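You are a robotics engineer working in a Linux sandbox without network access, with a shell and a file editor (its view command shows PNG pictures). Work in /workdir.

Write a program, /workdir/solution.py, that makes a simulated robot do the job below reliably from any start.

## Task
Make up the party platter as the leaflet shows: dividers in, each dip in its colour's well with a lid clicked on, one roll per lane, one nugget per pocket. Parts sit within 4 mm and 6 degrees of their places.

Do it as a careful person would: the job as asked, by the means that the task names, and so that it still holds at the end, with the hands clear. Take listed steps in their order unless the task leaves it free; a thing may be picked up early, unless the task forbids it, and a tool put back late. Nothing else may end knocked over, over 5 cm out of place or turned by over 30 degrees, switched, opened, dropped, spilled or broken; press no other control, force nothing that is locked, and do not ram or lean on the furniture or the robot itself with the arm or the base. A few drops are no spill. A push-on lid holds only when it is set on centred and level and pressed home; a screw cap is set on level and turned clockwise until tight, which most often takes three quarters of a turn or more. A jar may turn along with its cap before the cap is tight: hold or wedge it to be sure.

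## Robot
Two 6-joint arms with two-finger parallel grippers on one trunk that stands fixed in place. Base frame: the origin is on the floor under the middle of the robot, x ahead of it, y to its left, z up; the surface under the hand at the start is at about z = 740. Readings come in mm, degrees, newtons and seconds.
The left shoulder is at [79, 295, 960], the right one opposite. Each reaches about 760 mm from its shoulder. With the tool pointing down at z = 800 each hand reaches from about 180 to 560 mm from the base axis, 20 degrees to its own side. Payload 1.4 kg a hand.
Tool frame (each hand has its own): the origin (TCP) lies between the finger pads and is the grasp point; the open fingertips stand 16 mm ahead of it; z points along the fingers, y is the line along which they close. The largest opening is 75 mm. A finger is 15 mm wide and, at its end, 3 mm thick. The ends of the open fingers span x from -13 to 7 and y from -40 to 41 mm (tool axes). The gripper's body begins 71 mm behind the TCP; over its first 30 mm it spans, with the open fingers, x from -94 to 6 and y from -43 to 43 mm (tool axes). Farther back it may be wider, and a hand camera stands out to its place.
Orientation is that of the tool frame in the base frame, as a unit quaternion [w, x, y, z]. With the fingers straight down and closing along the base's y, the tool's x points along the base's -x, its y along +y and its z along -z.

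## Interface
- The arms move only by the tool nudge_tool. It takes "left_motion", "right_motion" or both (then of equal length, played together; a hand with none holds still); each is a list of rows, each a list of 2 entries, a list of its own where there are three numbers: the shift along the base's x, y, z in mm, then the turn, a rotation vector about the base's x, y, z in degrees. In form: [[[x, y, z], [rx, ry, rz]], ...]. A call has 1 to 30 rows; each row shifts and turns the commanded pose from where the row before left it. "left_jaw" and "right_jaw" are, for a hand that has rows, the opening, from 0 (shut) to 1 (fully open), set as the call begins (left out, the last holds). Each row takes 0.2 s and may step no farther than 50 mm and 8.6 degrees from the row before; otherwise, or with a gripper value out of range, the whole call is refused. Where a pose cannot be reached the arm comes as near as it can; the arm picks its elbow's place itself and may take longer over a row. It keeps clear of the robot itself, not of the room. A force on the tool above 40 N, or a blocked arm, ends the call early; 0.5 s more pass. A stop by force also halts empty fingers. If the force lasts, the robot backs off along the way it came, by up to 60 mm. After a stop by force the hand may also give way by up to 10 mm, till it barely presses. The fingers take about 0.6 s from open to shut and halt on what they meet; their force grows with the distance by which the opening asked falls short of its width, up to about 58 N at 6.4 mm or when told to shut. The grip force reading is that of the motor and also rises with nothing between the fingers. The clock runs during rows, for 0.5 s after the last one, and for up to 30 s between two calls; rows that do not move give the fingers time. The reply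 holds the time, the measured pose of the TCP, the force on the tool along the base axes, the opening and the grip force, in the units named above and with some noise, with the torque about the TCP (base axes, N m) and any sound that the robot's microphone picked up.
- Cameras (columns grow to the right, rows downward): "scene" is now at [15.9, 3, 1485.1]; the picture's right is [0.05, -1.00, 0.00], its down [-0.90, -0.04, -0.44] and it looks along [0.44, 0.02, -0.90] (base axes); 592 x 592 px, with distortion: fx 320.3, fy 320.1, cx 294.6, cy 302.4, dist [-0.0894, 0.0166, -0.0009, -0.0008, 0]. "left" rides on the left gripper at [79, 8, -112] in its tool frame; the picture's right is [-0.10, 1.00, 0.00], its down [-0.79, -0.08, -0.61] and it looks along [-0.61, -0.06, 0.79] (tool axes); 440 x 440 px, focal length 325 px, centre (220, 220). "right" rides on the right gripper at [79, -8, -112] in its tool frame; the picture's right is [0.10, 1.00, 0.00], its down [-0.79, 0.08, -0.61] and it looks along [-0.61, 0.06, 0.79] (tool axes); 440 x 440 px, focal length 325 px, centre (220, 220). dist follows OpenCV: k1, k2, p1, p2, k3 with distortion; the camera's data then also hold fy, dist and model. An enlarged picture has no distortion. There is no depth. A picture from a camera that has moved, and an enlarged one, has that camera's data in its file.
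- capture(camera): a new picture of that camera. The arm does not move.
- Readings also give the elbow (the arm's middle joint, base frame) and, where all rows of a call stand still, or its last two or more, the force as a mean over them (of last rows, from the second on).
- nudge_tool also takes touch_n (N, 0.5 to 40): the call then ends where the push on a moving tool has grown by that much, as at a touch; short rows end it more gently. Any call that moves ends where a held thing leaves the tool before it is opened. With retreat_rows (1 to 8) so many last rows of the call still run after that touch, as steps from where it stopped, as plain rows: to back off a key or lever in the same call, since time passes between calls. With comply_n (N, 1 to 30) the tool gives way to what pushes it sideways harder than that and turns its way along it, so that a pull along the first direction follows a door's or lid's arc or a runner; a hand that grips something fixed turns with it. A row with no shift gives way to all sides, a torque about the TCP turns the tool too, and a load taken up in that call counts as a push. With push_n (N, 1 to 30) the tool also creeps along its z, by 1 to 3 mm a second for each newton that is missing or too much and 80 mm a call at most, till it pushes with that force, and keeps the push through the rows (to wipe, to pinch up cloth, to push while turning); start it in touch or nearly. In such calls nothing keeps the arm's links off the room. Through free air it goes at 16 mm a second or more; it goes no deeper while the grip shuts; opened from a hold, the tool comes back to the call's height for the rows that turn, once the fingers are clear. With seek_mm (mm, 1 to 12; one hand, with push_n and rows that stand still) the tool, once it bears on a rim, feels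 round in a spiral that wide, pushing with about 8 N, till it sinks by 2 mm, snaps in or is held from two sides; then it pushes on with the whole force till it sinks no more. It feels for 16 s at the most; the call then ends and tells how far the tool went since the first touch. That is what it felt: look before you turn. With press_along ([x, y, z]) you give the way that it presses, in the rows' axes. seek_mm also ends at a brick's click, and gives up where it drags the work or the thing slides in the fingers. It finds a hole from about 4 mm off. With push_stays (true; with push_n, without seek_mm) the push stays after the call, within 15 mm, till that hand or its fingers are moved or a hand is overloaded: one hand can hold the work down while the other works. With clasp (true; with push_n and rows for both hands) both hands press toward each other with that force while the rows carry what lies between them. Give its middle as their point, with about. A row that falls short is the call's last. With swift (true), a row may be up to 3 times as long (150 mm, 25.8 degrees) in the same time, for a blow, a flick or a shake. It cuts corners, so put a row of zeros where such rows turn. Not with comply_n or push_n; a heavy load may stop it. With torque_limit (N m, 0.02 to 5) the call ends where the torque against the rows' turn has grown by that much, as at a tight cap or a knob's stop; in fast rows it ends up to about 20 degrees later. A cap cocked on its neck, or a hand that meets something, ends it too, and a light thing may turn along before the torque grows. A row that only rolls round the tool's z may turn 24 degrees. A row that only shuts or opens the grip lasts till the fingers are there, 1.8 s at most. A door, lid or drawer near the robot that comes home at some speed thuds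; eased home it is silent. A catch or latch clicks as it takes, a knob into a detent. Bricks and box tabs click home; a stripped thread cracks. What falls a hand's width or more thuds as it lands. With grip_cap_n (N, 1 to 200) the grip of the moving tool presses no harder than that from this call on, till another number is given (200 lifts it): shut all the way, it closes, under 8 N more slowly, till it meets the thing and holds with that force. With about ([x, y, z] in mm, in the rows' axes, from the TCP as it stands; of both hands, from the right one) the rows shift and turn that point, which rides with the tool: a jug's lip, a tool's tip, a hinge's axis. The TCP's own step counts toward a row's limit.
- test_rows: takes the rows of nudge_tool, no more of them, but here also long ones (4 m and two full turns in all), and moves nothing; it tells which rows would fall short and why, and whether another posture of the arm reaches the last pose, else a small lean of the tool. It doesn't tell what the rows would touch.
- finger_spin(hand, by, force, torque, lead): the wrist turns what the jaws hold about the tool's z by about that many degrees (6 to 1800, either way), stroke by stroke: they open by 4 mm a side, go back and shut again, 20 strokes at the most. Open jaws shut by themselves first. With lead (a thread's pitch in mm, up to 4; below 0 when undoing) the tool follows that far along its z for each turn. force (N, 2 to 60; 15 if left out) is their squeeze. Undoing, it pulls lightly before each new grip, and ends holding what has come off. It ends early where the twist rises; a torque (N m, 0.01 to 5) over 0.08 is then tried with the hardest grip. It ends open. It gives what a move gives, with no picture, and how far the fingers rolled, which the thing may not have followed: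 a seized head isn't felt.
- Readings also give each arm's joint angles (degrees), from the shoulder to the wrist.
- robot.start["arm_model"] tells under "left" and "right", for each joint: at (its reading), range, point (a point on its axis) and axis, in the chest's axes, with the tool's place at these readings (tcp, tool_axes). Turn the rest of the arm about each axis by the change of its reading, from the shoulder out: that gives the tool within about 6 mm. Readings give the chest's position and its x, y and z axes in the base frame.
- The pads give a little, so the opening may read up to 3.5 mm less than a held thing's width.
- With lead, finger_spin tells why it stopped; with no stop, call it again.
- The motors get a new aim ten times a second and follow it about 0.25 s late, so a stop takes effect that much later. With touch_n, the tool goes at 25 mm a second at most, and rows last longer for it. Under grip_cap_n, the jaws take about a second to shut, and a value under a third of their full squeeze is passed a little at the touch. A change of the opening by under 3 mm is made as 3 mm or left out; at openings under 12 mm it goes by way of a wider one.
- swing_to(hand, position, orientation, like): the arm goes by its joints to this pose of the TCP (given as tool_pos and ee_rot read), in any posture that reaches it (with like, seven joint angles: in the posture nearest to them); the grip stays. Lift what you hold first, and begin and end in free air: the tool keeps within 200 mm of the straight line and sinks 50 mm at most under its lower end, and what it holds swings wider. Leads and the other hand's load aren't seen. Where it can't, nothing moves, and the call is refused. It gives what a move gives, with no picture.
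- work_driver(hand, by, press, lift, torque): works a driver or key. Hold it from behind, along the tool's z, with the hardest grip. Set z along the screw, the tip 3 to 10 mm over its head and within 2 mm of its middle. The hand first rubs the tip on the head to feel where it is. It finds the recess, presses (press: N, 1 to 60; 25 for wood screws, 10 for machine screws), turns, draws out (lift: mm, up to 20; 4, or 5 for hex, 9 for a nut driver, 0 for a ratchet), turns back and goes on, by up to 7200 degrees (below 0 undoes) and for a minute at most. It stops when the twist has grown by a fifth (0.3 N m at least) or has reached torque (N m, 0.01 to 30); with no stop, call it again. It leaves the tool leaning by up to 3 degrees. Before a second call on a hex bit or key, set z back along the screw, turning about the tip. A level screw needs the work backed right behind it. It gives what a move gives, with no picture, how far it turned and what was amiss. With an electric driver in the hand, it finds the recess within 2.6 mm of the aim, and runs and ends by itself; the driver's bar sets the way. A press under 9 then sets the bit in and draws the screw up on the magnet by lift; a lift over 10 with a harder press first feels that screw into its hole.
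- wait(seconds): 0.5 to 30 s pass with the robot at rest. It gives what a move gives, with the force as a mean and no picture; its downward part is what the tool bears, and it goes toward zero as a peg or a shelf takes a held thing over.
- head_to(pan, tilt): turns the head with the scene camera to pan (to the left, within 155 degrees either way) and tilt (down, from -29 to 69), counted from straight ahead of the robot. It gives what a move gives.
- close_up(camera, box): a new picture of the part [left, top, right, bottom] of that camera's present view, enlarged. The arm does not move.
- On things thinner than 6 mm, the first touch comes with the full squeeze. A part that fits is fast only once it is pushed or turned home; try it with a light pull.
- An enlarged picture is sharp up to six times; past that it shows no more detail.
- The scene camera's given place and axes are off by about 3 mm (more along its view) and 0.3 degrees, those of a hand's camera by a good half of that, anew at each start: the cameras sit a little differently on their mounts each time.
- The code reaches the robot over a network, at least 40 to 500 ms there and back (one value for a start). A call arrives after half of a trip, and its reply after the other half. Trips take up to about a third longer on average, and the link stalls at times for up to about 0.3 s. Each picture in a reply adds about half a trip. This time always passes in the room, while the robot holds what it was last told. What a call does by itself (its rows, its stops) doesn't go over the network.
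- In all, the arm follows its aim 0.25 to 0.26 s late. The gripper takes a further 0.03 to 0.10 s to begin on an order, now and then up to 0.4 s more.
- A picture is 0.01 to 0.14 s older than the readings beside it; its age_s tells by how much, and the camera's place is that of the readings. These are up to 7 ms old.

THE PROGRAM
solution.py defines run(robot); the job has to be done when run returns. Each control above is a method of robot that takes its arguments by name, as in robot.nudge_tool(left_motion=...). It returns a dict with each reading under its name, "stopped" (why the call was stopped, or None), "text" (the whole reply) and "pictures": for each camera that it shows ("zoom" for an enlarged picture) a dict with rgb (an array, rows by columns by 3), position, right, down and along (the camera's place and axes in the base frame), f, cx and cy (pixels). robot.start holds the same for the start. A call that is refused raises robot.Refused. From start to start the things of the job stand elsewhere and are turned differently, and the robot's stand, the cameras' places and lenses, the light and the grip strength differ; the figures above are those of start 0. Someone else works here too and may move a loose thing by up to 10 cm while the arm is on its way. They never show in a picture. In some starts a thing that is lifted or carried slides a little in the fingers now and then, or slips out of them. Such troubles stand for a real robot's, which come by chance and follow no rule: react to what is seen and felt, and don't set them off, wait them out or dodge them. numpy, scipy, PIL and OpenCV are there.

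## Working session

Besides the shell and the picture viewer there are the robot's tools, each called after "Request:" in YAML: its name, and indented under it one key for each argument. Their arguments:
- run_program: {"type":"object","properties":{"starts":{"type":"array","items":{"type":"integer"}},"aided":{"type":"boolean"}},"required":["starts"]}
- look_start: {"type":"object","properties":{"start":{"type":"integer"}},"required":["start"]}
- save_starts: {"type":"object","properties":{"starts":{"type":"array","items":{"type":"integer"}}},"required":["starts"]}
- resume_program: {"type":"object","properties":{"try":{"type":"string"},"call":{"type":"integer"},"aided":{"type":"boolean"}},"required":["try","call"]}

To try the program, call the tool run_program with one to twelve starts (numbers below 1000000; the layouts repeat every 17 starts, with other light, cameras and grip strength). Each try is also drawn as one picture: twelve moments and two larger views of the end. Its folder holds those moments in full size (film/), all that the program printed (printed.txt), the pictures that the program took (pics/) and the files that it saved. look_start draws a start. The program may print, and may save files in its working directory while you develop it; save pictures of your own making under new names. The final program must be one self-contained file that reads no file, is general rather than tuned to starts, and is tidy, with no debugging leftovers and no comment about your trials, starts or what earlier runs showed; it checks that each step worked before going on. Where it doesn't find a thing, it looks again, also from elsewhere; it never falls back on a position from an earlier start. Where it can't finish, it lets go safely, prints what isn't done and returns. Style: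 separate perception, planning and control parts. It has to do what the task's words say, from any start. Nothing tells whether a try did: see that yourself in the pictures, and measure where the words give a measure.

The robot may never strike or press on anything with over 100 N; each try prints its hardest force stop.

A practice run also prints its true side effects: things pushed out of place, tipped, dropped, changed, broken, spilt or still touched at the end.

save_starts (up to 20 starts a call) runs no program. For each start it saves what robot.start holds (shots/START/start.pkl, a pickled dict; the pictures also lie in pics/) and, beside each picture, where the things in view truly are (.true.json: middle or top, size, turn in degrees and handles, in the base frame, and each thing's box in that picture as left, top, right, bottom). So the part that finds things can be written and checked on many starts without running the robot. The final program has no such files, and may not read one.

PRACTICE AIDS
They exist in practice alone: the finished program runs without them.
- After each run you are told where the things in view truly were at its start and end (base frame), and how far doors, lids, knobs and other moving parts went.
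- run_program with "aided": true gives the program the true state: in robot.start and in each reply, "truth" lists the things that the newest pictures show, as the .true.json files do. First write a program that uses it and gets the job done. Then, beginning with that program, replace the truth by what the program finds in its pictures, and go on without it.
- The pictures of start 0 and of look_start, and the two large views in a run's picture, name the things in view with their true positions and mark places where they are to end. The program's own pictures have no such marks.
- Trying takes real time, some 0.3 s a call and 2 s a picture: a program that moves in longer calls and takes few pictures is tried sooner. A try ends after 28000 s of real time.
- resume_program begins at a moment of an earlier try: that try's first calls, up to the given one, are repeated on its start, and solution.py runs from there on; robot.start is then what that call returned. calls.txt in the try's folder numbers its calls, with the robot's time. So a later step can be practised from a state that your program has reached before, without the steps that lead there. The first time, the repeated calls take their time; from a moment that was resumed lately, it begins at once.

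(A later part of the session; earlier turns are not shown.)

```bash
cd /workdir && cat src/57_* src/60_* src/65_* src/70_*; cat dev/trace.py dev/dbg.py dev/r.py dev/l.py
```

```text
def edge_strength(view):
    light = np.log(smooth(view.rgb, 0.8) + 10)
    light = np.dstack([light[..., 1], 2 * (light[..., :2] - light[..., 1:])])
    slope = np.sqrt(sum((d ** 2).sum(-1) for d in np.gradient(light, axis=(0, 1))))
    return np.where(view.covered, 0.6, ramp(slope, 0.01, 0.05))


def search_outline(view, corners, low, high):
    """Where, between two corners on the table, a quadrangle lies best on a picture's edges."""
    outline = np.vstack([np.linspace(a, b, 16)[1:-1] for a, b in zip(corners, np.roll(corners, 1, 0))])
    best = (0.0, 0.0, *(np.add(low, high) / 2))
    for step, turns in ((5, np.arange(-12, 13, 2)), (1, np.arange(-1.5, 1.6, 0.5))):
        places, yaws = ground_grid(low, high, TABLE, step).reshape(-1, 1, 3), best[1] + turns
        scores = [sample(view.layer(edge_strength), view.project(places + outline @ rz(yaw).T)).mean(1) for yaw in yaws]
        best = max((score.max(), yaw, *places[score.argmax(), 0, :2]) for score, yaw in zip(scores, yaws))
        low, high = np.subtract(best[2:], step), np.add(best[2:], step + 1)
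    return frame((*best[2:], TABLE), rz(best[1]))


def search_boards(view, platter):
    """The two boards, one on each side of the platter."""
    corners = block([*BOARD_HALF, 0])[[0, 2, 6, 4]] + UP * BOARD
    return [search_outline(view, corners, platter[:2, 3] + low, platter[:2, 3] + high)
            for low, high in (((-150, 290), (150, 500)), ((-150, -500), (150, -290)))]


def search_leaflet(view, platter):
    """The leaflet, which leans back behind the platter."""
    return search_outline(view, LEAFLET[[0, 1, 4, 3]], platter[:2, 3] + (110, -200), platter[:2, 3] + (380, 200))


# ======================================================================================
# Perception: what is known of the table
# ======================================================================================

def within(pose, half, points):
    return outside_box(apply(inverse(pose), points), half) < 0


# For each kind: the least score of its outline in a search, and the least share of its edges that must be found.
CONVINCING = {DIVIDER: (0.6, 0.7), CUP: (0.35, 0.45), LID: (0.35, 0.55), ROLL: (0.8, 0.6), NUGGET: (0.8, 0.78)}


def convincing(kind, fit, leniency=0.0):
    return fit.visible >= 16 and fit.share > CONVINCING[kind][1] * (1 - leniency)


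class Table:
    """The platter, the boards, the leaflet and every part that has been found."""
    MANY_POINTS = 30

    def __init__(self, calibration):
        self.calibration = calibration
        self.boards, self.leaflet, self.clips, self.parts = [], None, [], []
        self.places = [Place.at(kind, spot) for kind, spots in LEAFLET_STEPS for spot in spots]

    # ---- where things are

    @property
    def platter(self):
        return self.calibration.platter()

    def goal(self, place):
        return self.platter @ place.pose

    def on_platter(self, pose):
        return bool(within(self.platter, PLATTER_HALF, pose[:3, 3]))

    def parts_of(self, kind):
        return [part for part in self.parts if part.kind is kind]

    def places_of(self, kind):
        return [place for place in self.places if place.kind is kind]

    def ground(self, points):
        """The height of the table, a board or the platter at some points."""
        on_board = np.any([within(board, BOARD_HALF, points) for board in self.boards], 0)
        relief = platter_relief(apply(inverse(self.platter), points))
        return TABLE + np.where(relief > 0, relief, BOARD * on_board)

    def suits(self, part, place):
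        if part.kind is CUP:
            return place is min(self.places_of(CUP), key=lambda well: abs(wrap(well.hue - part.hue)))
        return part.kind is place.kind

    def miss(self, part, place):
        """How far a part is from a place: in mm and in degrees."""
        off = inverse(self.goal(place)) @ part.pose
        turn = 0.0 if part.kind.round else abs(wrap(heading(off), 180))
        pitch = np.arcsin(min(abs(off[2, 0]), 1)) / DEG
        rise = max(off[2, 3] + abs(off[2, 0]) * DIVIDER.half[0] * (part.kind is DIVIDER), 0)
        return float(np.hypot(norm(off[:2, 3]), rise)), float(np.hypot(turn, slant(off) if part.kind.round else pitch))

    def occupant(self, place):
        """The part that lies at a place, however badly."""
        near = [part for part in self.parts_of(place.kind) if self.miss(part, place)[0] < 19]
        return min(near, key=lambda part: self.miss(part, place)[0], default=None)

    def settled(self, part):
        return any(self.occupant(place) is part and self.suits(part, place) for place in self.places_of(part.kind))

    def blocker(self, place):
        """The part that lies at a place or reaches into it."""
        def intrudes(part):
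            points = apply(inverse(self.goal(place)) @ part.pose, surface(-0.8 * part.kind.half, 0.8 * part.kind.half, 6))
            return (outside_box(points, place.kind.half, min(place.kind.half[:2])) < 0).any() and not self.settled(part)

        return self.occupant(place) or next(filter(intrudes, self.parts), None)

    def stacked(self, part, kind):
        """The lid on a cup, or the cup under a lid."""
        return next((other for other in self.parts_of(kind) if {kind, part.kind} == {CUP, LID}
                     and norm((other.centre - part.centre)[:2]) < 19), None)

    def resting(self, kind, pose):
        """The pose in which a part would lie still where it is, and the doubt about that."""
        level = frame(pose[:3, 3], rz(heading(pose)))
        for place in self.places_of(kind):
            way = self.goal(place)[:3, 3] - pose[:3, 3]
            if norm(way[:2]) < 15:
                height, tilt = {DIVIDER: (6, [1, 3]), LID: (2, [4, 4])}.get(kind, (0.7, [2, 2]))
                return shifted(level, UP * way[2]), spread([4, 4, height], [*tilt, 8])
        sole = apply(level, circle(72) * [*kind.sole, 0])
        heights = self.ground(sole)
        plane = linprog([0, 0, 1], A_ub=-np.c_[sole[:, :2] - pose[:2, 3], np.ones(72)], b_ub=-heights,
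                        bounds=[(-0.4, 0.4), (-0.4, 0.4), (None, None)]).x
        centre = np.r_[pose[:2, 3], plane[2] + kind.half[2]]
        height, tilt = (0.5, 1.0) if np.ptp(heights) < 1 else (1.5, 5.0)
        tipped = rot(np.arctan([plane[1], -plane[0], 0]) / DEG)
        return frame(centre, tipped @ level[:3, :3]), spread([5, 5, height], [tilt, tilt, 9])

    # ---- the platter in a picture

    def sight(self, view):
        """Finds the platter in a view near where it is expected, and calibrates on it."""
        mask = view.covered.copy()
        for part in self.parts:
            view.cover(mask, part.corners, 1.5)
        expected, doubt = self.platter, self.calibration.doubt(view)
        wide = np.trace(doubt[:2, :2]) > 3 ** 2
        start = align_rings(view, expected) if wide and view.camera != "scene" else None
        fit = fit_platter(view, expected, doubt, mask, start, wide)
        if fit.share < 0.85 and not wide:
            looser = doubt + spread([4, 4, 0], [0, 0, 1])
            nudged = max((fit_platter(view, expected, looser, mask, shifted(expected, shift))
                          for shift in combinations((-5, 0, 5), (-5, 0, 5), [0]).T), key=lambda fit: fit.matched)
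            if nudged.matched > 1.2 * fit.matched and nudged.share > 0.7 and nudged.visible >= self.MANY_POINTS:
                self.calibration.loosen_platter(4, 1)
                fit, doubt = nudged, looser
        if fit.visible < self.MANY_POINTS or fit.share < 0.55:
            return False
        self.calibration.update(view, expected, doubt, fit)
        self.carry_along(expected)
        return True

    def carry_along(self, old_platter):
        for part in self.parts:
            if within(old_platter, PLATTER_HALF, part.centre):
                part.pose = self.platter @ inverse(old_platter) @ part.pose

    def read_ring_colours(self, view):
        for place in self.places_of(CUP):
            ring = circle(24) * (RING_INNER + RING_OUTER) / 2 + (*place.pose[:2, 3], RING_TOP)
            place.hue = hue_at(view, apply(self.platter, ring))

    # ---- the parts in a picture

    def hiding(self, view, part):
        """The mask of what hides a part or looks like it."""
        mask, kind = view.covered.copy(), part.kind
        for other in self.parts:
            nearer = view.local(other.centre)[2] < view.local(part.centre)[2] and other.corners[:, 2].max() > part.centre[2]
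            alike = other.kind is kind or kind.food and (other.kind.food or other.kind is CUP)
            if other is not part and (alike or nearer) and other is not self.stacked(part, other.kind):
                view.cover(mask, other.corners, 1.5)
        for well in WELLS if kind.food else ():
            view.cover(mask, apply(self.platter, circle(16) * RING_OUTER + (*well, RING_TOP)))
        return mask

    def locate(self, part, views, reach=6.0):
        """Fits a part that lies at rest near its known pose."""
        masks = [(view, self.hiding(view, part)) for view in views]
        fits = []
        for turn in (0, 180) if part.kind is NUGGET else (0,):
            first = fit_part(part.kind, masks, *self.resting(part.kind, part.pose @ frame(R=rz(turn))), reach=reach)
            fits.append(fit_part(part.kind, masks, *self.resting(part.kind, first.pose), first.pose, reach / 2))
        return max(fits, key=lambda fit: fit.share)

    def review(self, views, parts):
        """Looks at known parts again; gives those that are plainly not where they were."""
        gone = []
        for part in parts:
            fits = [self.locate(part, [view]) for view in views
                    if view.clear(view.project(part.corners)).any() and not self.stacked(part, LID)]
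            good = [fit for fit in fits if convincing(part.kind, fit, 0.2)]
            if good:
                part.pose = max(good, key=lambda fit: fit.matched).pose
            elif any(fit.visible >= self.MANY_POINTS for fit in fits):
                gone.append(part)
        return gone

    def forget(self, parts):
        self.parts = [part for part in self.parts if part not in parts]

    def around(self, part, distance):
        return [other for other in self.parts if other is not part and norm(other.centre - part.centre) < distance]

    def missing(self):
        return [kind for kind, _ in LEAFLET_STEPS if len(self.parts_of(kind)) < kind.count]

    def search(self, kind, views, leniency=0.0):
        """Adds the parts of a kind that some views show and that are not yet known."""
        guesses = []
        for view in views:
            mask = view.covered.copy()
            for other in self.parts:
                if other.kind is kind or other.kind.food and kind.food:
                    view.cover(mask, other.corners)
            guesses += [(score, pose, view) for score, pose in search_parts(view, kind, mask)]
        for score, pose, view in sorted(guesses, key=lambda guess: -guess[0]):
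            if score < CONVINCING[kind][0] * (1 - leniency) or len(self.parts_of(kind)) == kind.count:
                break
            drop = self.resting(kind, pose)[0][2, 3] - pose[2, 3]
            part = Part(kind, shifted(pose, (pose[:3, 3] - view.eye) * drop / (pose[2, 3] - view.eye[2])))
            if not self.taken(part):
                fit = self.locate(part, [view], 9)
                part.pose = fit.pose
                if fit.visible >= self.MANY_POINTS and convincing(kind, fit, leniency) and not self.taken(part):
                    part.hue = hue_at(view, apply(fit.pose, lathe((8, SAUCE_LEVEL), (18, SAUCE_LEVEL))))
                    self.parts.append(part)

    def taken(self, part):
        """Whether what was found at a pose is already accounted for."""
        rivals = [other for other in self.parts if not (part.kind is LID and other.kind is CUP)]
        return any(within(other.pose, other.kind.half + 4, part.centre) for other in rivals)


class Cameras:
    """Takes pictures, and marks in each what the robot and the leaflet cover."""

    def __init__(self, robot, arms, table):
        self.robot, self.arms, self.table = robot, arms, table
        self.whole_scene = None

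    def view(self, camera, picture):
        view = View(picture, self.table.calibration.camera(camera, stated_pose(picture)), camera)
        for arm in self.arms.values():
            if arm.hand == camera:
                view.cover_hand(view.pose @ inverse(arm.model.mount), arm.gap)
            else:
                view.cover_arm(arm.hand, arm.joints + arm.model.offsets)
        view.cover(view.covered, box(PLATE_LOW, PLATE_HIGH), 3)
        if self.table.leaflet is not None:
            view.cover(view.covered, apply(self.table.leaflet, LEAFLET), 4)
        return view

    def capture(self, camera):
        return self.view(camera, self.robot.capture(camera=camera)["pictures"][camera])

    def overview(self):
        self.whole_scene = self.capture("scene")
        return self.whole_scene

    def close_up(self, points):
        uv = self.whole_scene.project(points)
        size = np.array(self.whole_scene.covered.shape[::-1]) - 1
        half = min(np.ptp(uv, axis=0).max(), size.min()) / 2
        middle = np.clip((uv.min(0) + uv.max(0)) / 2, half, size - half)
        reply = self.robot.close_up(camera="scene", box=[int(v) for v in (*(middle - half), *(middle + half))])
        return self.view("scene", reply["pictures"]["zoom"])

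    def platter(self):
        return self.close_up(apply(self.table.platter, box((-135, -180, 15), (135, 180, 15))))

    def sides(self):
        y = self.table.platter[1, 3]
        return [self.close_up(box((160, y + side * 150, TABLE), (far, y + side * 560, TABLE)))
                for side, far in ((1, 820), (-1, 700))]


# ======================================================================================
# Planning: where a hand fits
# ======================================================================================

CARRY_HEIGHT = TABLE + 60      # above everything that lies on the table


def finger_points(shut, opened):
    """Points on both fingers, from the pads at one opening to the backs at a wider one."""
    points = []
    for z in (16, 13, 9, 4, -2, -9, -17, -26, -38, -52, -66):
        back = np.interp(z, (-70, -25, 2, 14, 16), (-70, -42, -16, -7, -4))
        front = np.interp(z, (11, 16), (8, 5))
        thickness = np.interp(z, (-66, -53, -30, -5, 11, 16), (24, 22, 13, 4.6, 3, 2))
        xs = np.linspace(back, front, 5)
        points += [(x, side * y, z) for x in xs for side in (-1, 1) for y in (shut / 2 + 1, opened / 2 + thickness)]
    return np.array(points)


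CAMERA_POINTS = np.vstack([lathe((15, -21), (26, -5), (24, 12)), [(0, 0, -26)]])[:, ::-1] * [-1, 1, 1] + [86, 0, -129]
BODY_POINTS = np.vstack([surface((-98, -52, -104), (10, 52, -68), 14), CAMERA_POINTS,
                         lathe((38, -125), (55, -150), (75, -175), (70, -220)) - [WRIST_TO_TCP[0], 0, 0]])


def hand_points(shut, opened):
    return np.vstack([finger_points(shut, opened), BODY_POINTS])


def guarded_points(gap):
    """The edges of the boxes around a hand that the robot keeps clear of its own body."""
    boxes = [((-9, 7), gap / 2 + 3.3, (-20, 16)), ((-52, 6.5), gap / 2 + 13.8, (-51, -22)),
             ((-85, 6), gap / 2 + 24, (-68, -51)), ((-94, 6), 43, (-101, -71))]
    edges = [combinations(xs, (-y, y), np.linspace(*zs, 7)).T for xs, y, zs in boxes]
    return np.vstack(edges + [CAMERA_POINTS])


def strain(model, tools, gap):
    """How awkward some tool poses are for an arm; infinite where it cannot take them."""
    q = model.rough_joints(tools)
    slack = np.nan_to_num(np.minimum(q - JOINT_LOW, JOINT_HIGH - q), nan=-1)
    stretch = 6 * ramp(np.nan_to_num(q[..., 2]), 62, JOINT_LOW[2]) ** 2
    cost = np.where(slack.min(-1) > 0, (ramp(slack, 14, 0) ** 2).sum(-1) + stretch, np.inf)
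    near = np.isfinite(cost) & (tools[..., 0, 3] < PLATE_HIGH[0] + 200)
    points = apply(forward(model.hand, q[near]), guarded_points(gap))
    from_plate = np.linalg.norm(np.maximum(np.maximum(PLATE_LOW - points, points - PLATE_HIGH), 0), axis=-1)
    from_arm = np.linalg.norm((points - shoulder(model.hand))[..., :2], axis=-1) - 62
    room = np.minimum(from_plate, from_arm).min(-1, initial=np.inf)
    cost[near] += np.where(room > 7.5, ramp(room, 20, 7.5) ** 2, np.inf)
    return cost


class Room:
    """A map of how high things reach, in cells of one mm."""
    LOW, HIGH = np.array([60, -760]), np.array([1000, 760])

    def __init__(self, table, without=None):
        self.cells = np.full(self.HIGH - self.LOW, TABLE, np.float32)
        self.widened = {}
        for board in table.boards:
            self.add(apply(board, box((*-BOARD_HALF, 0), (*BOARD_HALF, BOARD))))
        for clip in table.clips:
            self.add(apply(clip, CLIP_RAIL))
        self.add_relief(table.platter, block([*PLATTER_HALF, 0]), platter_relief)
        self.add_relief(table.leaflet, LEAFLET, lambda points: np.interp(points[..., 0], *LEAFLET[:3, ::2].T, 0, 0)
                        * (abs(points[..., 1]) < LEAFLET[:, 1].max()))
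        for part in table.parts:
            if part is not without:
                self.add(part.corners)

    def window(self, points):
        low, high = (np.clip(v[:2], self.LOW, self.HIGH).astype(int) for v in (points.min(0) - 2, points.max(0) + 3))
        (a, b), (c, d) = low - self.LOW, high - self.LOW
        return self.cells[a:c, b:d], low, high

    def add(self, corners):
        cells, low, _ = self.window(corners)
        if cells.size:
            body = np.zeros(cells.shape, np.float32)
            outline = cv2.convexHull((corners[:, 1::-1] - low[::-1]).astype(np.float32))[:, 0]
            fill(body, outline, float(corners[:, 2].max()))
            np.maximum(cells, body, out=cells)

    def add_relief(self, pose, corners, relief):
        cells, low, high = self.window(apply(pose, corners))
        points = apply(inverse(pose), ground_grid(low + 0.5, high, TABLE, 1))
        np.maximum(cells, TABLE + relief(points).astype(np.float32), out=cells)

    def height(self, points, margin):
        """The highest thing within a margin of each point."""
        if margin not in self.widened:
            disc = cv2.getStructuringElement(cv2.MORPH_ELLIPSE if margin < 6 else cv2.MORPH_RECT, (2 * margin + 1,) * 2)
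            self.widened[margin] = cv2.dilate(self.cells, disc)
        at = (np.clip(points[..., :2], self.LOW, self.HIGH - 1) - self.LOW).astype(int)
        return self.widened[margin][at[..., 0], at[..., 1]]

    def clearance(self, poses, points, margin):
        """How far a body stays above everything, at each of some poses."""
        points = apply(poses, points)
        return (points[..., 2] - self.height(points, margin)).min(-1)


def way_out(tool):
    """The line along which open fingers come and go: upward, clear of the plate, and along their pads."""
    closing = tool[..., :3, 1]
    wish = UP + [0.6, 0, 0] * ramp(apply(tool, [[0, 0, FINGER_TIP]])[..., 0] - PLATE_HIGH[0], 45, 20)
    return unit(wish - closing * (closing * wish).sum(-1, keepdims=True))


def hovering(tool, foot):
    """The pose on the way out at which a part's foot has risen to the carrying height."""
    way = way_out(tool)
    return shifted(tool, way * np.maximum(CARRY_HEIGHT - foot, 30) / way[..., 2:])


def route(model, room, start, end, points, gap):
    """Joint angles that lead from one posture to another with the hand's points in free air."""
    ends = model.rough_pose(np.array([start, end]))
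    count = int(max(norm(difference(*ends)[:3]) / 22, abs(end - start).max() / 5)) + 3
    t = np.linspace(0, 1, count)[:, None]
    direct = model.rough_pose(start + (end - start) * t)
    lowest = apply(direct, points)[..., 2].min(1, keepdims=True)
    floor, bulge = min(lowest[0, 0], lowest[-1, 0]), np.minimum(1.4 * np.sin(np.pi * t), 1)
    inward = (shoulder(model.hand) + [290, 0, 0] - direct[:, :3, 3]) * [1, 1, 0]
    for rise, pull in ((0, 0), (0, 0.15), (35, 0), (35, 0.3), (90, 0), (90, 0.4), (90, 0.8), (160, 0.8)):
        tools = shifted(direct, UP * np.maximum(floor + rise * bulge - lowest, 0) + pull * bulge * inward)
        if np.isfinite(strain(model, tools[1:-1], gap)).all():
            clearance = room.clearance(tools, points, 12)
            if clearance.min() >= min(6, clearance[0], clearance[-1]):
                return model.rough_joints(tools)[1:]
    return None


def lookout(model, room, target, yaw, tilt=0.0, distance=280.0):
    """A tool pose, as near to the wish as may be, from which the hand's camera sees a point past the fingers."""
    turn, nod, lean, farther = combinations(range(-60, 61, 10), range(-40, 31, 10), (-20, 0, 20), (-0.25, 0, 0.25, 0.5))
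    R = pointing(yaw + turn, tilt + nod, lean)
    ahead = model.mount[:3, 3] + np.outer(distance * (1 + farther), model.mount[:3, :3] @ [0, -0.17, 1])
    tools = frame(target - (R @ ahead[..., None])[..., 0], R)
    cost = (turn / 30) ** 2 + (nod / 25) ** 2 + (lean / 20) ** 2 + (farther / 0.25) ** 2 + 2 * strain(model, tools, FULL_GAP)
    points = hand_points(FULL_GAP, FULL_GAP)
    cost[(room.clearance(tools, points, 25) < 20) | (apply(tools, points)[..., 2].min(1) < CARRY_HEIGHT)] = np.inf
    return tools[cost.argmin()] if np.isfinite(cost.min()) else None



# ---- development tracing
import time as _t, traceback as _tb
def _desc(m):
    R=m.grip[:3,:3]; lean=np.degrees(np.arcsin(R[2,1])); tilt=np.degrees(np.arctan2(-R[2,0],-R[2,2])); yaw=np.degrees(np.arctan2(-R[0,1],R[1,1]))
    return '%s %s(%d,%d)->(%d,%d)%s c%.1f y%d t%d l%d a%d g%d/%d/%d'%(m.hand[0],m.part.kind.name,*m.part.centre[:2],*m.goal[:2,3],'' if m.place else '*',m.cost,round(yaw),round(tilt),round(lean),m.grip[0,3]*(m.part.kind in(ROLL,DIVIDER)),m.width,m.pick_gap,m.release_gap)
def _wrap(cls,name,before=None,after=None):
    f=getattr(cls,name)
    def g(*a,**k):
        c=before(*a,**k) if before else None
        o=f(*a,**k)
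        if after: after(o,c,*a,**k)
        return o
    setattr(cls,name,g)
_S={'lag':[],'fits':[],'n':0}
def _n(): return '#%d'%(len(_S['log'].log)-1)
def _tr(part):
    L=_S['log'].log; tr=next((o['truth'] for _,_,o in L[::-1][:3] if o.get('truth')),None)
    if not tr: return ''
    c=[t for t in tr if part.kind.name in t['name'] and norm(np.array(t['centre'])-part.centre)<25]
    if not c: return ''
    t=min(c,key=lambda t:norm(np.array(t['centre'])-part.centre))
    return 'ERR %s yaw %.0f tilt %s'%(part.centre-t['centre'],0 if part.kind.round else wrap(heading(part.pose)-t['yaw']-90*(part.kind is DIVIDER),180),t['tilt'])
def _ap(o,c,s,m): say('  seen',_n(),difference(m.part.pose,c),_S['fit'],_tr(m.part))
def _ab(s,m): say(_n(),'t%d'%s.arms[m.hand].reply['t'],'MOVE',_desc(m)); return m.part.pose
_wrap(Hands,'approach',_ab,_ap)
_fp=fit_part
def fit_part(kind,views,expected,doubt,start=None,reach=5.0):
    f=_fp(kind,views,expected,doubt,start,reach); _S['lastfit']=(kind.name,f.matched,f.visible); return f
def _loc(o,c,s,part,views,reach=6):
    if reach==9 or _S.get('want'): _S['fit']=(o.matched,o.visible)
_wrap(Table,'locate',None,_loc)
def _si(o,c,s,v): say('  sight',_n(),v.camera,o,_S['pf'],difference(v.pose,c)[:3]) if not o or _S.get('v') else None
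_pf=fit_platter
def fit_platter(*a,**k): f=_pf(*a,**k); _S['pf']=(f.matched,f.visible); return f
_wrap(Table,'sight',lambda s,v:v.pose,_si)
_wrap(Hands,'weigh_up_load',lambda s,p:s.load.held,lambda o,c,s,p:say('  held',_n(),difference(s.load.held,c),_S['lastfit'],'platter',_S.get('pf'),_tr(s.load.move.part)))
def _cd(s,*a): _S['cd']=len(_S['log'].log)
_wrap(Arm,'come_down',_cd,lambda o,c,s,goal,*a:say('  down',_n(),len(_S['log'].log)-_S['cd'],'miss',difference(s.pose,goal),'' if o else 'JAM'))
_wrap(Arm,'set_gap',None,lambda o,c,s,gap,force=200:say('  shut',s.gap,s.reply[s.hand+'_finger_force']) if force<200 else None)
_wrap(Arm,'push_down',lambda s,f,**k:s.pose,lambda o,c,s,f,**k:say('  push',f,s.reply.get('heard'),difference(s.pose,c),s.reply[s.hand+'_contact_force'],s.reply['stopped'] or '',s.reply['text'].split('head pan')[1][20:] if k else ''))
def _cp(o,c,s,m): say('  put',_n(),_S['fit'],difference(m.part.pose,s.table.goal(m.place) if m.place else m.goal)[:3],np.array(s.table.miss(m.part,m.place)) if m.place else '',_tr(m.part)); _S['want']=0
_wrap(Hands,'check_put',lambda s,m:_S.update(want=1),_cp)
_wrap(Job,'recover',lambda s,e:say(_n(),'SETBACK',e,_S.get('fit')))
_wrap(Job,'survey',None,lambda o,c,s:say(_n(),'survey',[len(s.table.parts_of(k)) for k,_ in LEAFLET_STEPS]))
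_wrap(Hands,'look_at',None,lambda o,c,s,arm,t,*a:say(_n(),'look',arm.hand,t,bool(o)) if not o or _S.get('ready') else None)
def _rd(o,c,s): _S['ready']=1; say('ready',[len(s.table.parts_of(k)) for k,_ in LEAFLET_STEPS],'platter',s.calibration.state[30:],'offsets',s.calibration.state[9:12],s.calibration.state[21:24])
_wrap(Job,'get_ready',None,_rd)
_wrap(Table,'review',None,lambda o,c,s,v,p:say('  gone',_n(),[(q.kind.name,q.centre) for q in o]) if o else None)
def _fo(o,c,s,path,speed,gap=None,rest=2): _S['lag'].append((s.hand,c[0],np.array(path),s.joints,c[1],s.lead,speed,len(_S['log'].log)-1))
_wrap(Arm,'follow',lambda s,*a,**k:(s.joints,s.lead),_fo)
def _se(o,c,s,*a,**k):
    x={k:v for k,v in s.reply.items() if k.split('_')[0].split()[0] not in('left','right','chest','head','t','text','truth','pictures') and v}
    if x: say('  reply',_n(),x)
_wrap(Arm,'send',None,_se)
def _cv(o,c,s,camera,picture): _S.setdefault('views',[]).append((len(_S['log'].log)-1,camera,s.table.calibration.state.copy(),s.table.calibration.covariance.copy(),[(p.kind.name,p.pose,p.hue) for p in s.table.parts],{h:a.reply for h,a in s.arms.items()}))
_wrap(Cameras,'view',None,_cv)
def _rp(s):
    T=s.table; _S['world']=(T.boards,T.leaflet,T.clips,[p.hue for p in T.places])
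    say('END',_n(),'t',s.arms['left'].reply['t'],[(pl.kind.name[0],*np.round(T.miss(T.occupant(pl),pl),1).tolist()) if T.occupant(pl) else None for pl in T.places]); say('platter',s.calibration.state[30:])
_wrap(Job,'report',_rp)
_wrap(Job,'__init__',None,lambda o,c,s,r:_S.update(job=s))
_run=run
def run(robot):
    robot=_S['log']=Log(robot); t0=_t.time()
    try: _run(robot)
    except Exception: say(_tb.format_exc()); print('CRASH',_tb.format_exc()[-600:])
    finally:
        T=_S['job'].table; say('real %.0f s'%(_t.time()-t0)); robot.save(); _pk.dump({'lag':_S['lag'],'views':_S.get('views'),'world':(T.boards,T.leaflet,T.clips,[p.hue for p in T.places])},open('dev.pkl','wb'))

import pickle as _pk
np.set_printoptions(precision=1,suppress=True,linewidth=200,floatmode='fixed',sign=' ')
class Log:
    def __init__(s,robot): s.r=robot; s.log=[('start',{},robot.start)]; s.start=robot.start; s.Refused=robot.Refused
    def __getattr__(s,n):
        def f(**k):
            o=getattr(s.r,n)(**k); s.log.append((n,k,o)); return o
        return f
    def save(s): _pk.dump(s.log,open('log.pkl','wb'))
_out=open('out.txt','w')
def say(*a): print(*a,file=_out,flush=True)
import sys; sys.path[:0]=['/workdir/dev','/workdir']
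from w import *
class FakeRobot:
    def __init__(s,start): s.start=start
class Run:
    def __init__(s,name):
        import glob; d=glob.glob('/workdir/runs/%s*'%name)[0]; s.dir=d
        s.log=pickle.load(open(d+'/log.pkl','rb')); s.dev=pickle.load(open(d+'/dev.pkl','rb')); s.views={v[0]:v for v in s.dev['views']}
    def at(s,n):
        _,cam,st,cov,parts,replies=s.views[n]
        c=Calibration(); c.state=st.copy(); c.covariance=cov.copy(); T=Table(c); T.boards,T.leaflet,T.clips,hues=s.dev['world']
        T.parts=[Part(KINDS[k],p,h) for k,p,h in parts]
        for p,h in zip(T.places,hues): p.hue=h
        arms={h:Arm(FakeRobot(replies[h]),h,c) for h in SIDE}
        pics=s.log[n][2]['pictures']; pic=pics['zoom'] if 'zoom' in pics else pics[cam]
        return T,Cameras(None,arms,T).view(cam,pic),arms
def crop(v,centre,edges,mask=None,r=42,size=300,reach=1.2,img=None,gain=1):
    u=v.project(centre); s=v.scale(centre)*r; k=size/(2*s)
    img=v.rgb if img is None else img
    M=np.array([[k,0,size/2-k*(u[0]-.5)],[0,k,size/2-k*(u[1]-.5)]]); im=(cv2.warpAffine(img.astype(np.float32),M,(size,size),flags=cv2.INTER_CUBIC)*gain).clip(0,255).astype(np.uint8).copy()
    if im.ndim==2: im=np.dstack([im]*3).copy()
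    for e in edges:
        if not len(e.points): continue
        o,vis,f=find_edges(v,e,reach,mask); uv=(v.project(e.points)-u)*k+size/2
        for a,b,c,d in zip(uv,o,vis,f): cv2.circle(im,tuple(int(x) for x in a),1,(0,255,0) if d and abs(b)<.9 else (255,0,0) if c else (0,0,255),-1)
    return im
def nearest(T,xy,kind=None): return min([p for p in T.parts if kind in(None,p.kind)],key=lambda p:norm(p.centre[:2]-xy))
import sys,pickle,glob,numpy as np
log=pickle.load(open(glob.glob('/workdir/runs/%s*'%sys.argv[1])[0]+'/log.pkl','rb'))
for n in range(int(sys.argv[2]),int(sys.argv[3])+1):
    c,k,o=log[n]; h='left' if 'left_motion' in k else 'right'
    tr=[(t['centre'],t['yaw'],t['tilt']) for t in o.get('truth',[]) if len(sys.argv)>4 and sys.argv[4] in t['name']][:3]
    if c=='nudge_tool': print(n,h[0],len(k[h+'_motion']),{a:(round(b,2) if isinstance(b,float) else b) for a,b in k.items() if 'motion' not in a},o['t'],o[h+'_tool_pos'],o[h+'_contact_force'],o[h+'_finger_gap'],o[h+'_finger_force'],o.get('heard') or '',(o['stopped'] or '')[:70],tr or '')
    else: print(n,c,k.get('camera'),tr or '')
```

```bash
cd /workdir && ls runs | tail -12 && cut -c1-220 runs/017_start7/out.txt | sed -n 1,140p
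```

```text
008_start16
008_start17
009_start17
010_start17
011_start12
012_start6
013_start6
014_start7
015_start8
016_start8
017_start7
017_start8
#30 survey [2, 3, 3, 6, 6]
ready [2, 3, 3, 6, 6] platter [464.5 -53.1  -1.0] offsets [-0.5  2.2 -3.1] [ 4.1  0.8  0.1]
#30 t77 MOVE r divider(448,-441)->(465,-10) c0.0 y0 t15 l0 a-1 g4/19/14
  seen #32 [-2.2 -1.1  0.0  0.0 -0.5  0.5] (32, 32) ERR [ 1.5  0.1 -0.0] yaw 1 tilt 0
  down #41 9 miss [ 0.4  0.9 -0.9  0.2 -0.0 -0.2] 
  shut 3.1 51.8
  held #46 [ 1.2 -0.1  0.1 -0.3 -0.1  0.2] ('divider', 13, 16) platter (192, 192) ERR [ 1.3 -0.0 -1.9] yaw 0 tilt 0
  down #52 6 miss [ 0.7  0.7 20.9  0.1 -0.4  0.2] JAM
  push 9 None [ 14.2   6.5 -13.4   3.5  -4.7  -0.5] [-3.4, -1.8, 10.2]  
  held #56 [ 1.0  0.1  0.2 -0.2 -0.5 -0.0] ('divider', 14, 16) platter (146, 146) ERR [ 0.9 -0.1 -2.2] yaw -0 tilt 4
  down #65 9 miss [-0.7  0.7  1.2 -0.1  0.1  0.1] 
  put #69 (38, 38) [ 1.5 -0.2 -2.4] [ 1.5  0.8] ERR [ 2.4 -0.1 -2.4] yaw -0 tilt 0
#69 t181 MOVE r divider(449,-488)->(463,-95) c0.0 y0 t15 l0 a-1 g4/19/14
  seen #72 [-1.5 -1.9 -0.0  0.0  0.0 -0.3] (33, 33) ERR [ 3.1 -1.5 -0.0] yaw 0 tilt 0
  down #81 9 miss [ 1.1 -0.7  0.3 -0.4 -0.2 -0.0] 
  shut 3.1 57.8
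  held #86 [ 1.3  0.5  0.2 -0.1 -0.2  0.1] ('divider', 14, 17) platter (296, 296) ERR [ 2.2  0.7 -2.2] yaw 1 tilt 0
  down #95 9 miss [ 0.1 -0.2  0.0  0.0  0.0  0.2] 
  put #99 (42, 42) [ 1.0  0.1 -3.4] [ 1.0  0.4] ERR [ 2.5 -0.7 -3.4] yaw 0 tilt 0
#99 t243 MOVE r dip(343,-289)->(541,-54) c0.7 y-90 t-15 l0 a0 g51/66/60
  gone #102 [('lid', array([ 399.7, -375.1,  752.5]))]
  seen #103 [-3.9 -0.6 -0.6  0.2 -0.1 -0.0] (52, 60) 
  down #111 8 miss [-0.3  0.1  1.0  0.1  0.1  0.0] 
  shut 49.9 12.7
  held #116 [ 1.3 -0.2 -1.0 -0.5  1.2 -0.0] ('dip', 44, 51) platter (151, 165) 
  down #123 7 miss [ 0.3  0.9  1.0  0.1 -0.4  0.3] 
  put #126 (54, 60) [ 0.8  0.4  1.5] [ 1.7  3.1] 
#126 t302 MOVE r dip(612,-376)->(463,-53) c2.2 y0 t35 l0 a0 g51/66/60
  seen #129 [ 2.3 -4.8  2.0 -3.4 -8.3  2.0] (60, 60) 
  down #137 8 miss [ 0.3 -0.6  0.9 -0.2  0.2  0.0] 
  shut 49.9 11.0
  held #141 [ 0.3  0.8  0.5 -0.1  0.1  0.1] ('dip', 4, 4) platter (144, 148) 
  down #148 7 miss [ 0.3 -1.3 -0.1 -0.3 -0.1 -0.1] 
  put #151 (43, 53) [ 0.1  0.2  0.8] [ 0.8  2.0] 
#151 t363 MOVE r dip(434,-289)->(384,-51) c0.0 y0 t0 l0 a0 g51/66/60
  gone #153 [('lid', array([ 399.7, -375.1,  752.5]))]
  gone #154 [('lid', array([ 399.7, -375.1,  752.5]))]
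#154 SETBACK something near the dip has been moved (56, 60)
  gone #158 [('lid', array([ 399.7, -375.1,  752.5]))]
#158 survey [2, 3, 3, 6, 6]
#158 t374 MOVE r dip(436,-288)->(384,-51) c0.0 y90 t0 l0 a0 g51/66/60
  seen #161 [-0.9  0.8  0.1 -0.0  0.1 -0.0] (60, 60) ERR [ 0.1  1.2  0.2] yaw 0 tilt 0
  down #169 8 miss [-0.6  0.3 -0.2  0.1  0.1  0.2] 
  shut 49.9 11.5
  held #173 [ 1.8 -0.3 -0.4  0.7  1.3 -0.2] ('dip', 45, 50) platter (121, 133) ERR [ 0.1  0.2  0.3] yaw 0 tilt 1
  down #180 7 miss [-1.1  0.0 -0.1 -0.1  0.2 -0.0] 
  put #183 (55, 60) [-0.7  0.1  1.1] [ 1.3  0.8] ERR [-0.0 -0.4  1.1] yaw 0 tilt 0
#183 t434 MOVE r lid(458,-359)->(540,-54) c0.9 y45 t20 l0 a0 g57/72/66
  seen #185 [ 0.4 -0.9  0.8  0.2 -0.7 -0.0] (120, 120) 
  down #193 8 miss [ 2.7 -0.3  1.3 -0.2 -0.3 -0.2] 
  shut 56.9 12.1
  held #197 [-0.5 -0.7  0.1  0.1 -1.1 -0.0] ('lid', 56, 84) platter (67, 69) 
  down #209 12 miss [ 0.4  0.3  0.7  0.2 -0.1  0.1] 
  put #212 (76, 78) [-1.3 -0.3  0.2] [ 1.3  0.1] 
  down #219 6 miss [ 0.5  1.0  1.4 -0.1  0.0 -0.2] 
  push 12 None [ 0.4  0.2 -6.0  0.1 -0.3  0.0] [-0.6, -0.5, 9.2]  
  push 22 snap [ 0.5  0.2 -4.0 -0.1 -0.1 -0.0] [-1.9, -1.2, 20.2]  
#222 t519 MOVE r lid(305,-369)->(462,-53) c0.0 y-45 t0 l0 a0 g57/72/66
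  seen #225 [-0.7 -1.5  0.0 -0.0 -0.2  0.0] (120, 120) 
  down #232 7 miss [ 0.2 -0.1 -0.2  0.2 -0.1 -0.0] 
  shut 56.9 12.7
  held #236 [ 1.1 -0.3 -0.3  0.3 -0.1 -0.1] ('lid', 78, 90) platter (112, 125) 
  down #243 7 miss [ 0.5 -0.2 -0.6  0.0 -0.1 -0.1] 
  put #246 (120, 120) [-1.1  0.8  0.6] [ 1.5  0.3] 
  down #254 6 miss [ 0.3  0.2 -0.5 -0.0 -0.1  0.2] 
  push 12 None [ 1.0 -0.1 -5.2 -0.5 -0.7 -0.0] [-0.3, 0.4, 9.5]  
  push 22 snap [ 0.4 -0.3 -3.9 -0.8 -0.7 -0.1] [-5.4, -1.7, 19.5]  
#257 t601 MOVE r lid(532,-374)->(385,-51) c0.0 y60 t0 l0 a0 g56/72/66
  seen #260 [ 0.1 -1.9  0.3  0.5  0.2 -0.0] (117, 120) 
  down #267 7 miss [ 0.0  0.6  1.4  0.0 -0.1  0.1] 
  shut 56.9 7.1
  held #271 [ 0.7 -0.3 -0.7  0.4  0.6 -0.1] ('lid', 68, 100) platter (88, 94) 
  down #278 7 miss [ 0.1 -0.2  0.1 -0.2  0.1 -0.1] 
  put #281 (118, 120) [-1.1 -0.9  1.6] [ 2.2  1.1] 
  down #296 11 miss [-2.1  1.1 -1.1  0.3  0.1 -0.1] 
  push 12 None [ 3.0 -1.6 -4.2 -0.3 -1.1  0.2] [-4.2, 3.7, 10.6]  
  push 22 snap [-0.1 -0.6 -2.6  0.6 -0.8  0.3] [-4.0, 2.8, 19.7]  
#299 t700 MOVE l roll(349,343)->(564,50) c2.8 y0 t-20 l-6 a3 g28/43/33
  seen #304 [-1.1 -0.1 -0.1 -1.2  0.1 -0.2] (125, 125) ERR [-2.6 -2.3 -0.6] yaw 0 tilt 0
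  down #317 13 miss [-0.6 -0.0  1.1  0.3 -0.0 -0.1] 
  shut 25.0 3.3
  held #321 [-0.6 -0.9  0.5  0.2  3.7 -0.5] ('roll', 79, 82) platter (54, 54) ERR [-0.8 -0.3 -0.3] yaw 0 tilt 2
  down #327 6 miss [ 0.6 -0.8 10.2  0.1 -0.5 -0.2] JAM
  held #329 [-0.2  0.1  0.4  0.0  1.1  1.1] ('roll', 79, 83) platter (46, 46) ERR [-0.3 -1.0 -0.1] yaw -1 tilt 5
  down #342 13 miss [ 2.4 -0.5  3.4  0.2 -0.2 -0.3] 
  put #345 (120, 125) [ 1.5 -1.1 -0.3] [ 1.9  1.0] ERR [-1.1 -0.4 -0.8] yaw 1 tilt 0
#345 t809 MOVE l roll(464,343)->(523,50) c1.8 y0 t-10 l0 a1 g28/43/37
  seen #347 [ 1.1  1.3 -0.1 -1.1  0.1 -0.4] (123, 123) ERR [-1.2 -0.6 -0.6] yaw 0 tilt 0
  down #355 8 miss [ 0.8  0.7  2.3  0.3 -0.3 -0.1] 
#356 SETBACK the left arm was stopped: stopped in row 6 (left hand): the held thing left the tool; the commanded pose is now the measured one (123, 123)
#361 survey [2, 3, 3, 6, 6]
#361 t843 MOVE l roll(406,336)->(524,50) c2.6 y0 t-10 l0 a1 g28/43/33
  gone #363 [('roll', array([ 465.4,  343.2,  759.5]))]
  seen #364 [ 1.6  0.3 -0.2 -1.2 -0.0 -0.5] (123, 124) ERR [-1.0 -1.7 -0.7] yaw 0 tilt 0
  down #372 8 miss [ 0.9  0.2  0.5 -0.1 -0.2  0.2] 
  shut 24.6 3.4
  held #376 [-2.7 -1.1 -0.5  0.2  3.5  0.6] ('roll', 81, 85) platter (49, 49) ERR [ 0.4 -0.8  0.3] yaw -0 tilt 1
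  down #389 13 miss [ 0.2 -0.7 -1.0 -0.1 -0.0 -0.0] 
  sight #392 left False (12, 47) [ 0.0  0.0  0.0]
#392 SETBACK the roll is not where it was put (0, 0)
  sight #396 scene False (35, 280) [ 0.0  0.0  0.0]
  sight #398 scene False (96, 272) [ 0.0  0.0  0.0]
#398 SETBACK the platter is not to be seen (0, 0)
  sight #400 scene False (97, 272) [ 0.0  0.0  0.0]
  sight #402 scene False (97, 272) [ 0.0  0.0  0.0]
#402 SETBACK the platter is not to be seen (0, 0)
  sight #403 scene False (98, 271) [ 0.0  0.0  0.0]
  sight #405 scene False (95, 272) [ 0.0  0.0  0.0]
#405 SETBACK the platter is not to be seen (0, 0)
  sight #406 scene False (97, 272) [ 0.0  0.0  0.0]
  sight #408 scene False (97, 272) [ 0.0  0.0  0.0]
#408 SETBACK the platter is not to be seen (0, 0)
  sight #409 scene False (95, 272) [ 0.0  0.0  0.0]
  sight #411 scene False (95, 272) [ 0.0  0.0  0.0]
#411 SETBACK the platter is not to be seen (0, 0)
  sight #412 scene False (97, 272) [ 0.0  0.0  0.0]
  sight #414 scene False (96, 272) [ 0.0  0.0  0.0]
#414 SETBACK the platter is not to be seen (0, 0)
  sight #415 scene False (96, 272) [ 0.0  0.0  0.0]
  sight #417 scene False (97, 272) [ 0.0  0.0  0.0]
#417 SETBACK the platter is not to be seen (0, 0)
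  sight #418 scene False (98, 271) [ 0.0  0.0  0.0]
  sight #420 scene False (96, 271) [ 0.0  0.0  0.0]
#420 SETBACK the platter is not to be seen (0, 0)
  sight #421 scene False (96, 272) [ 0.0  0.0  0.0]
  sight #423 scene False (97, 272) [ 0.0  0.0  0.0]
#423 SETBACK the platter is not to be seen (0, 0)
  sight #424 scene False (97, 271) [ 0.0  0.0  0.0]
  sight #426 scene False (96, 272) [ 0.0  0.0  0.0]
#426 SETBACK the platter is not to be seen (0, 0)
  sight #427 scene False (96, 272) [ 0.0  0.0  0.0]
  sight #429 scene False (96, 272) [ 0.0  0.0  0.0]
#429 SETBACK the platter is not to be seen (0, 0)
  sight #430 scene False (97, 272) [ 0.0  0.0  0.0]
  sight #432 scene False (96, 272) [ 0.0  0.0  0.0]
#432 SETBACK the platter is not to be seen (0, 0)
  sight #433 scene False (96, 272) [ 0.0  0.0  0.0]
  sight #435 scene False (97, 272) [ 0.0  0.0  0.0]
#435 SETBACK the platter is not to be seen (0, 0)
  sight #436 scene False (97, 271) [ 0.0  0.0  0.0]
```

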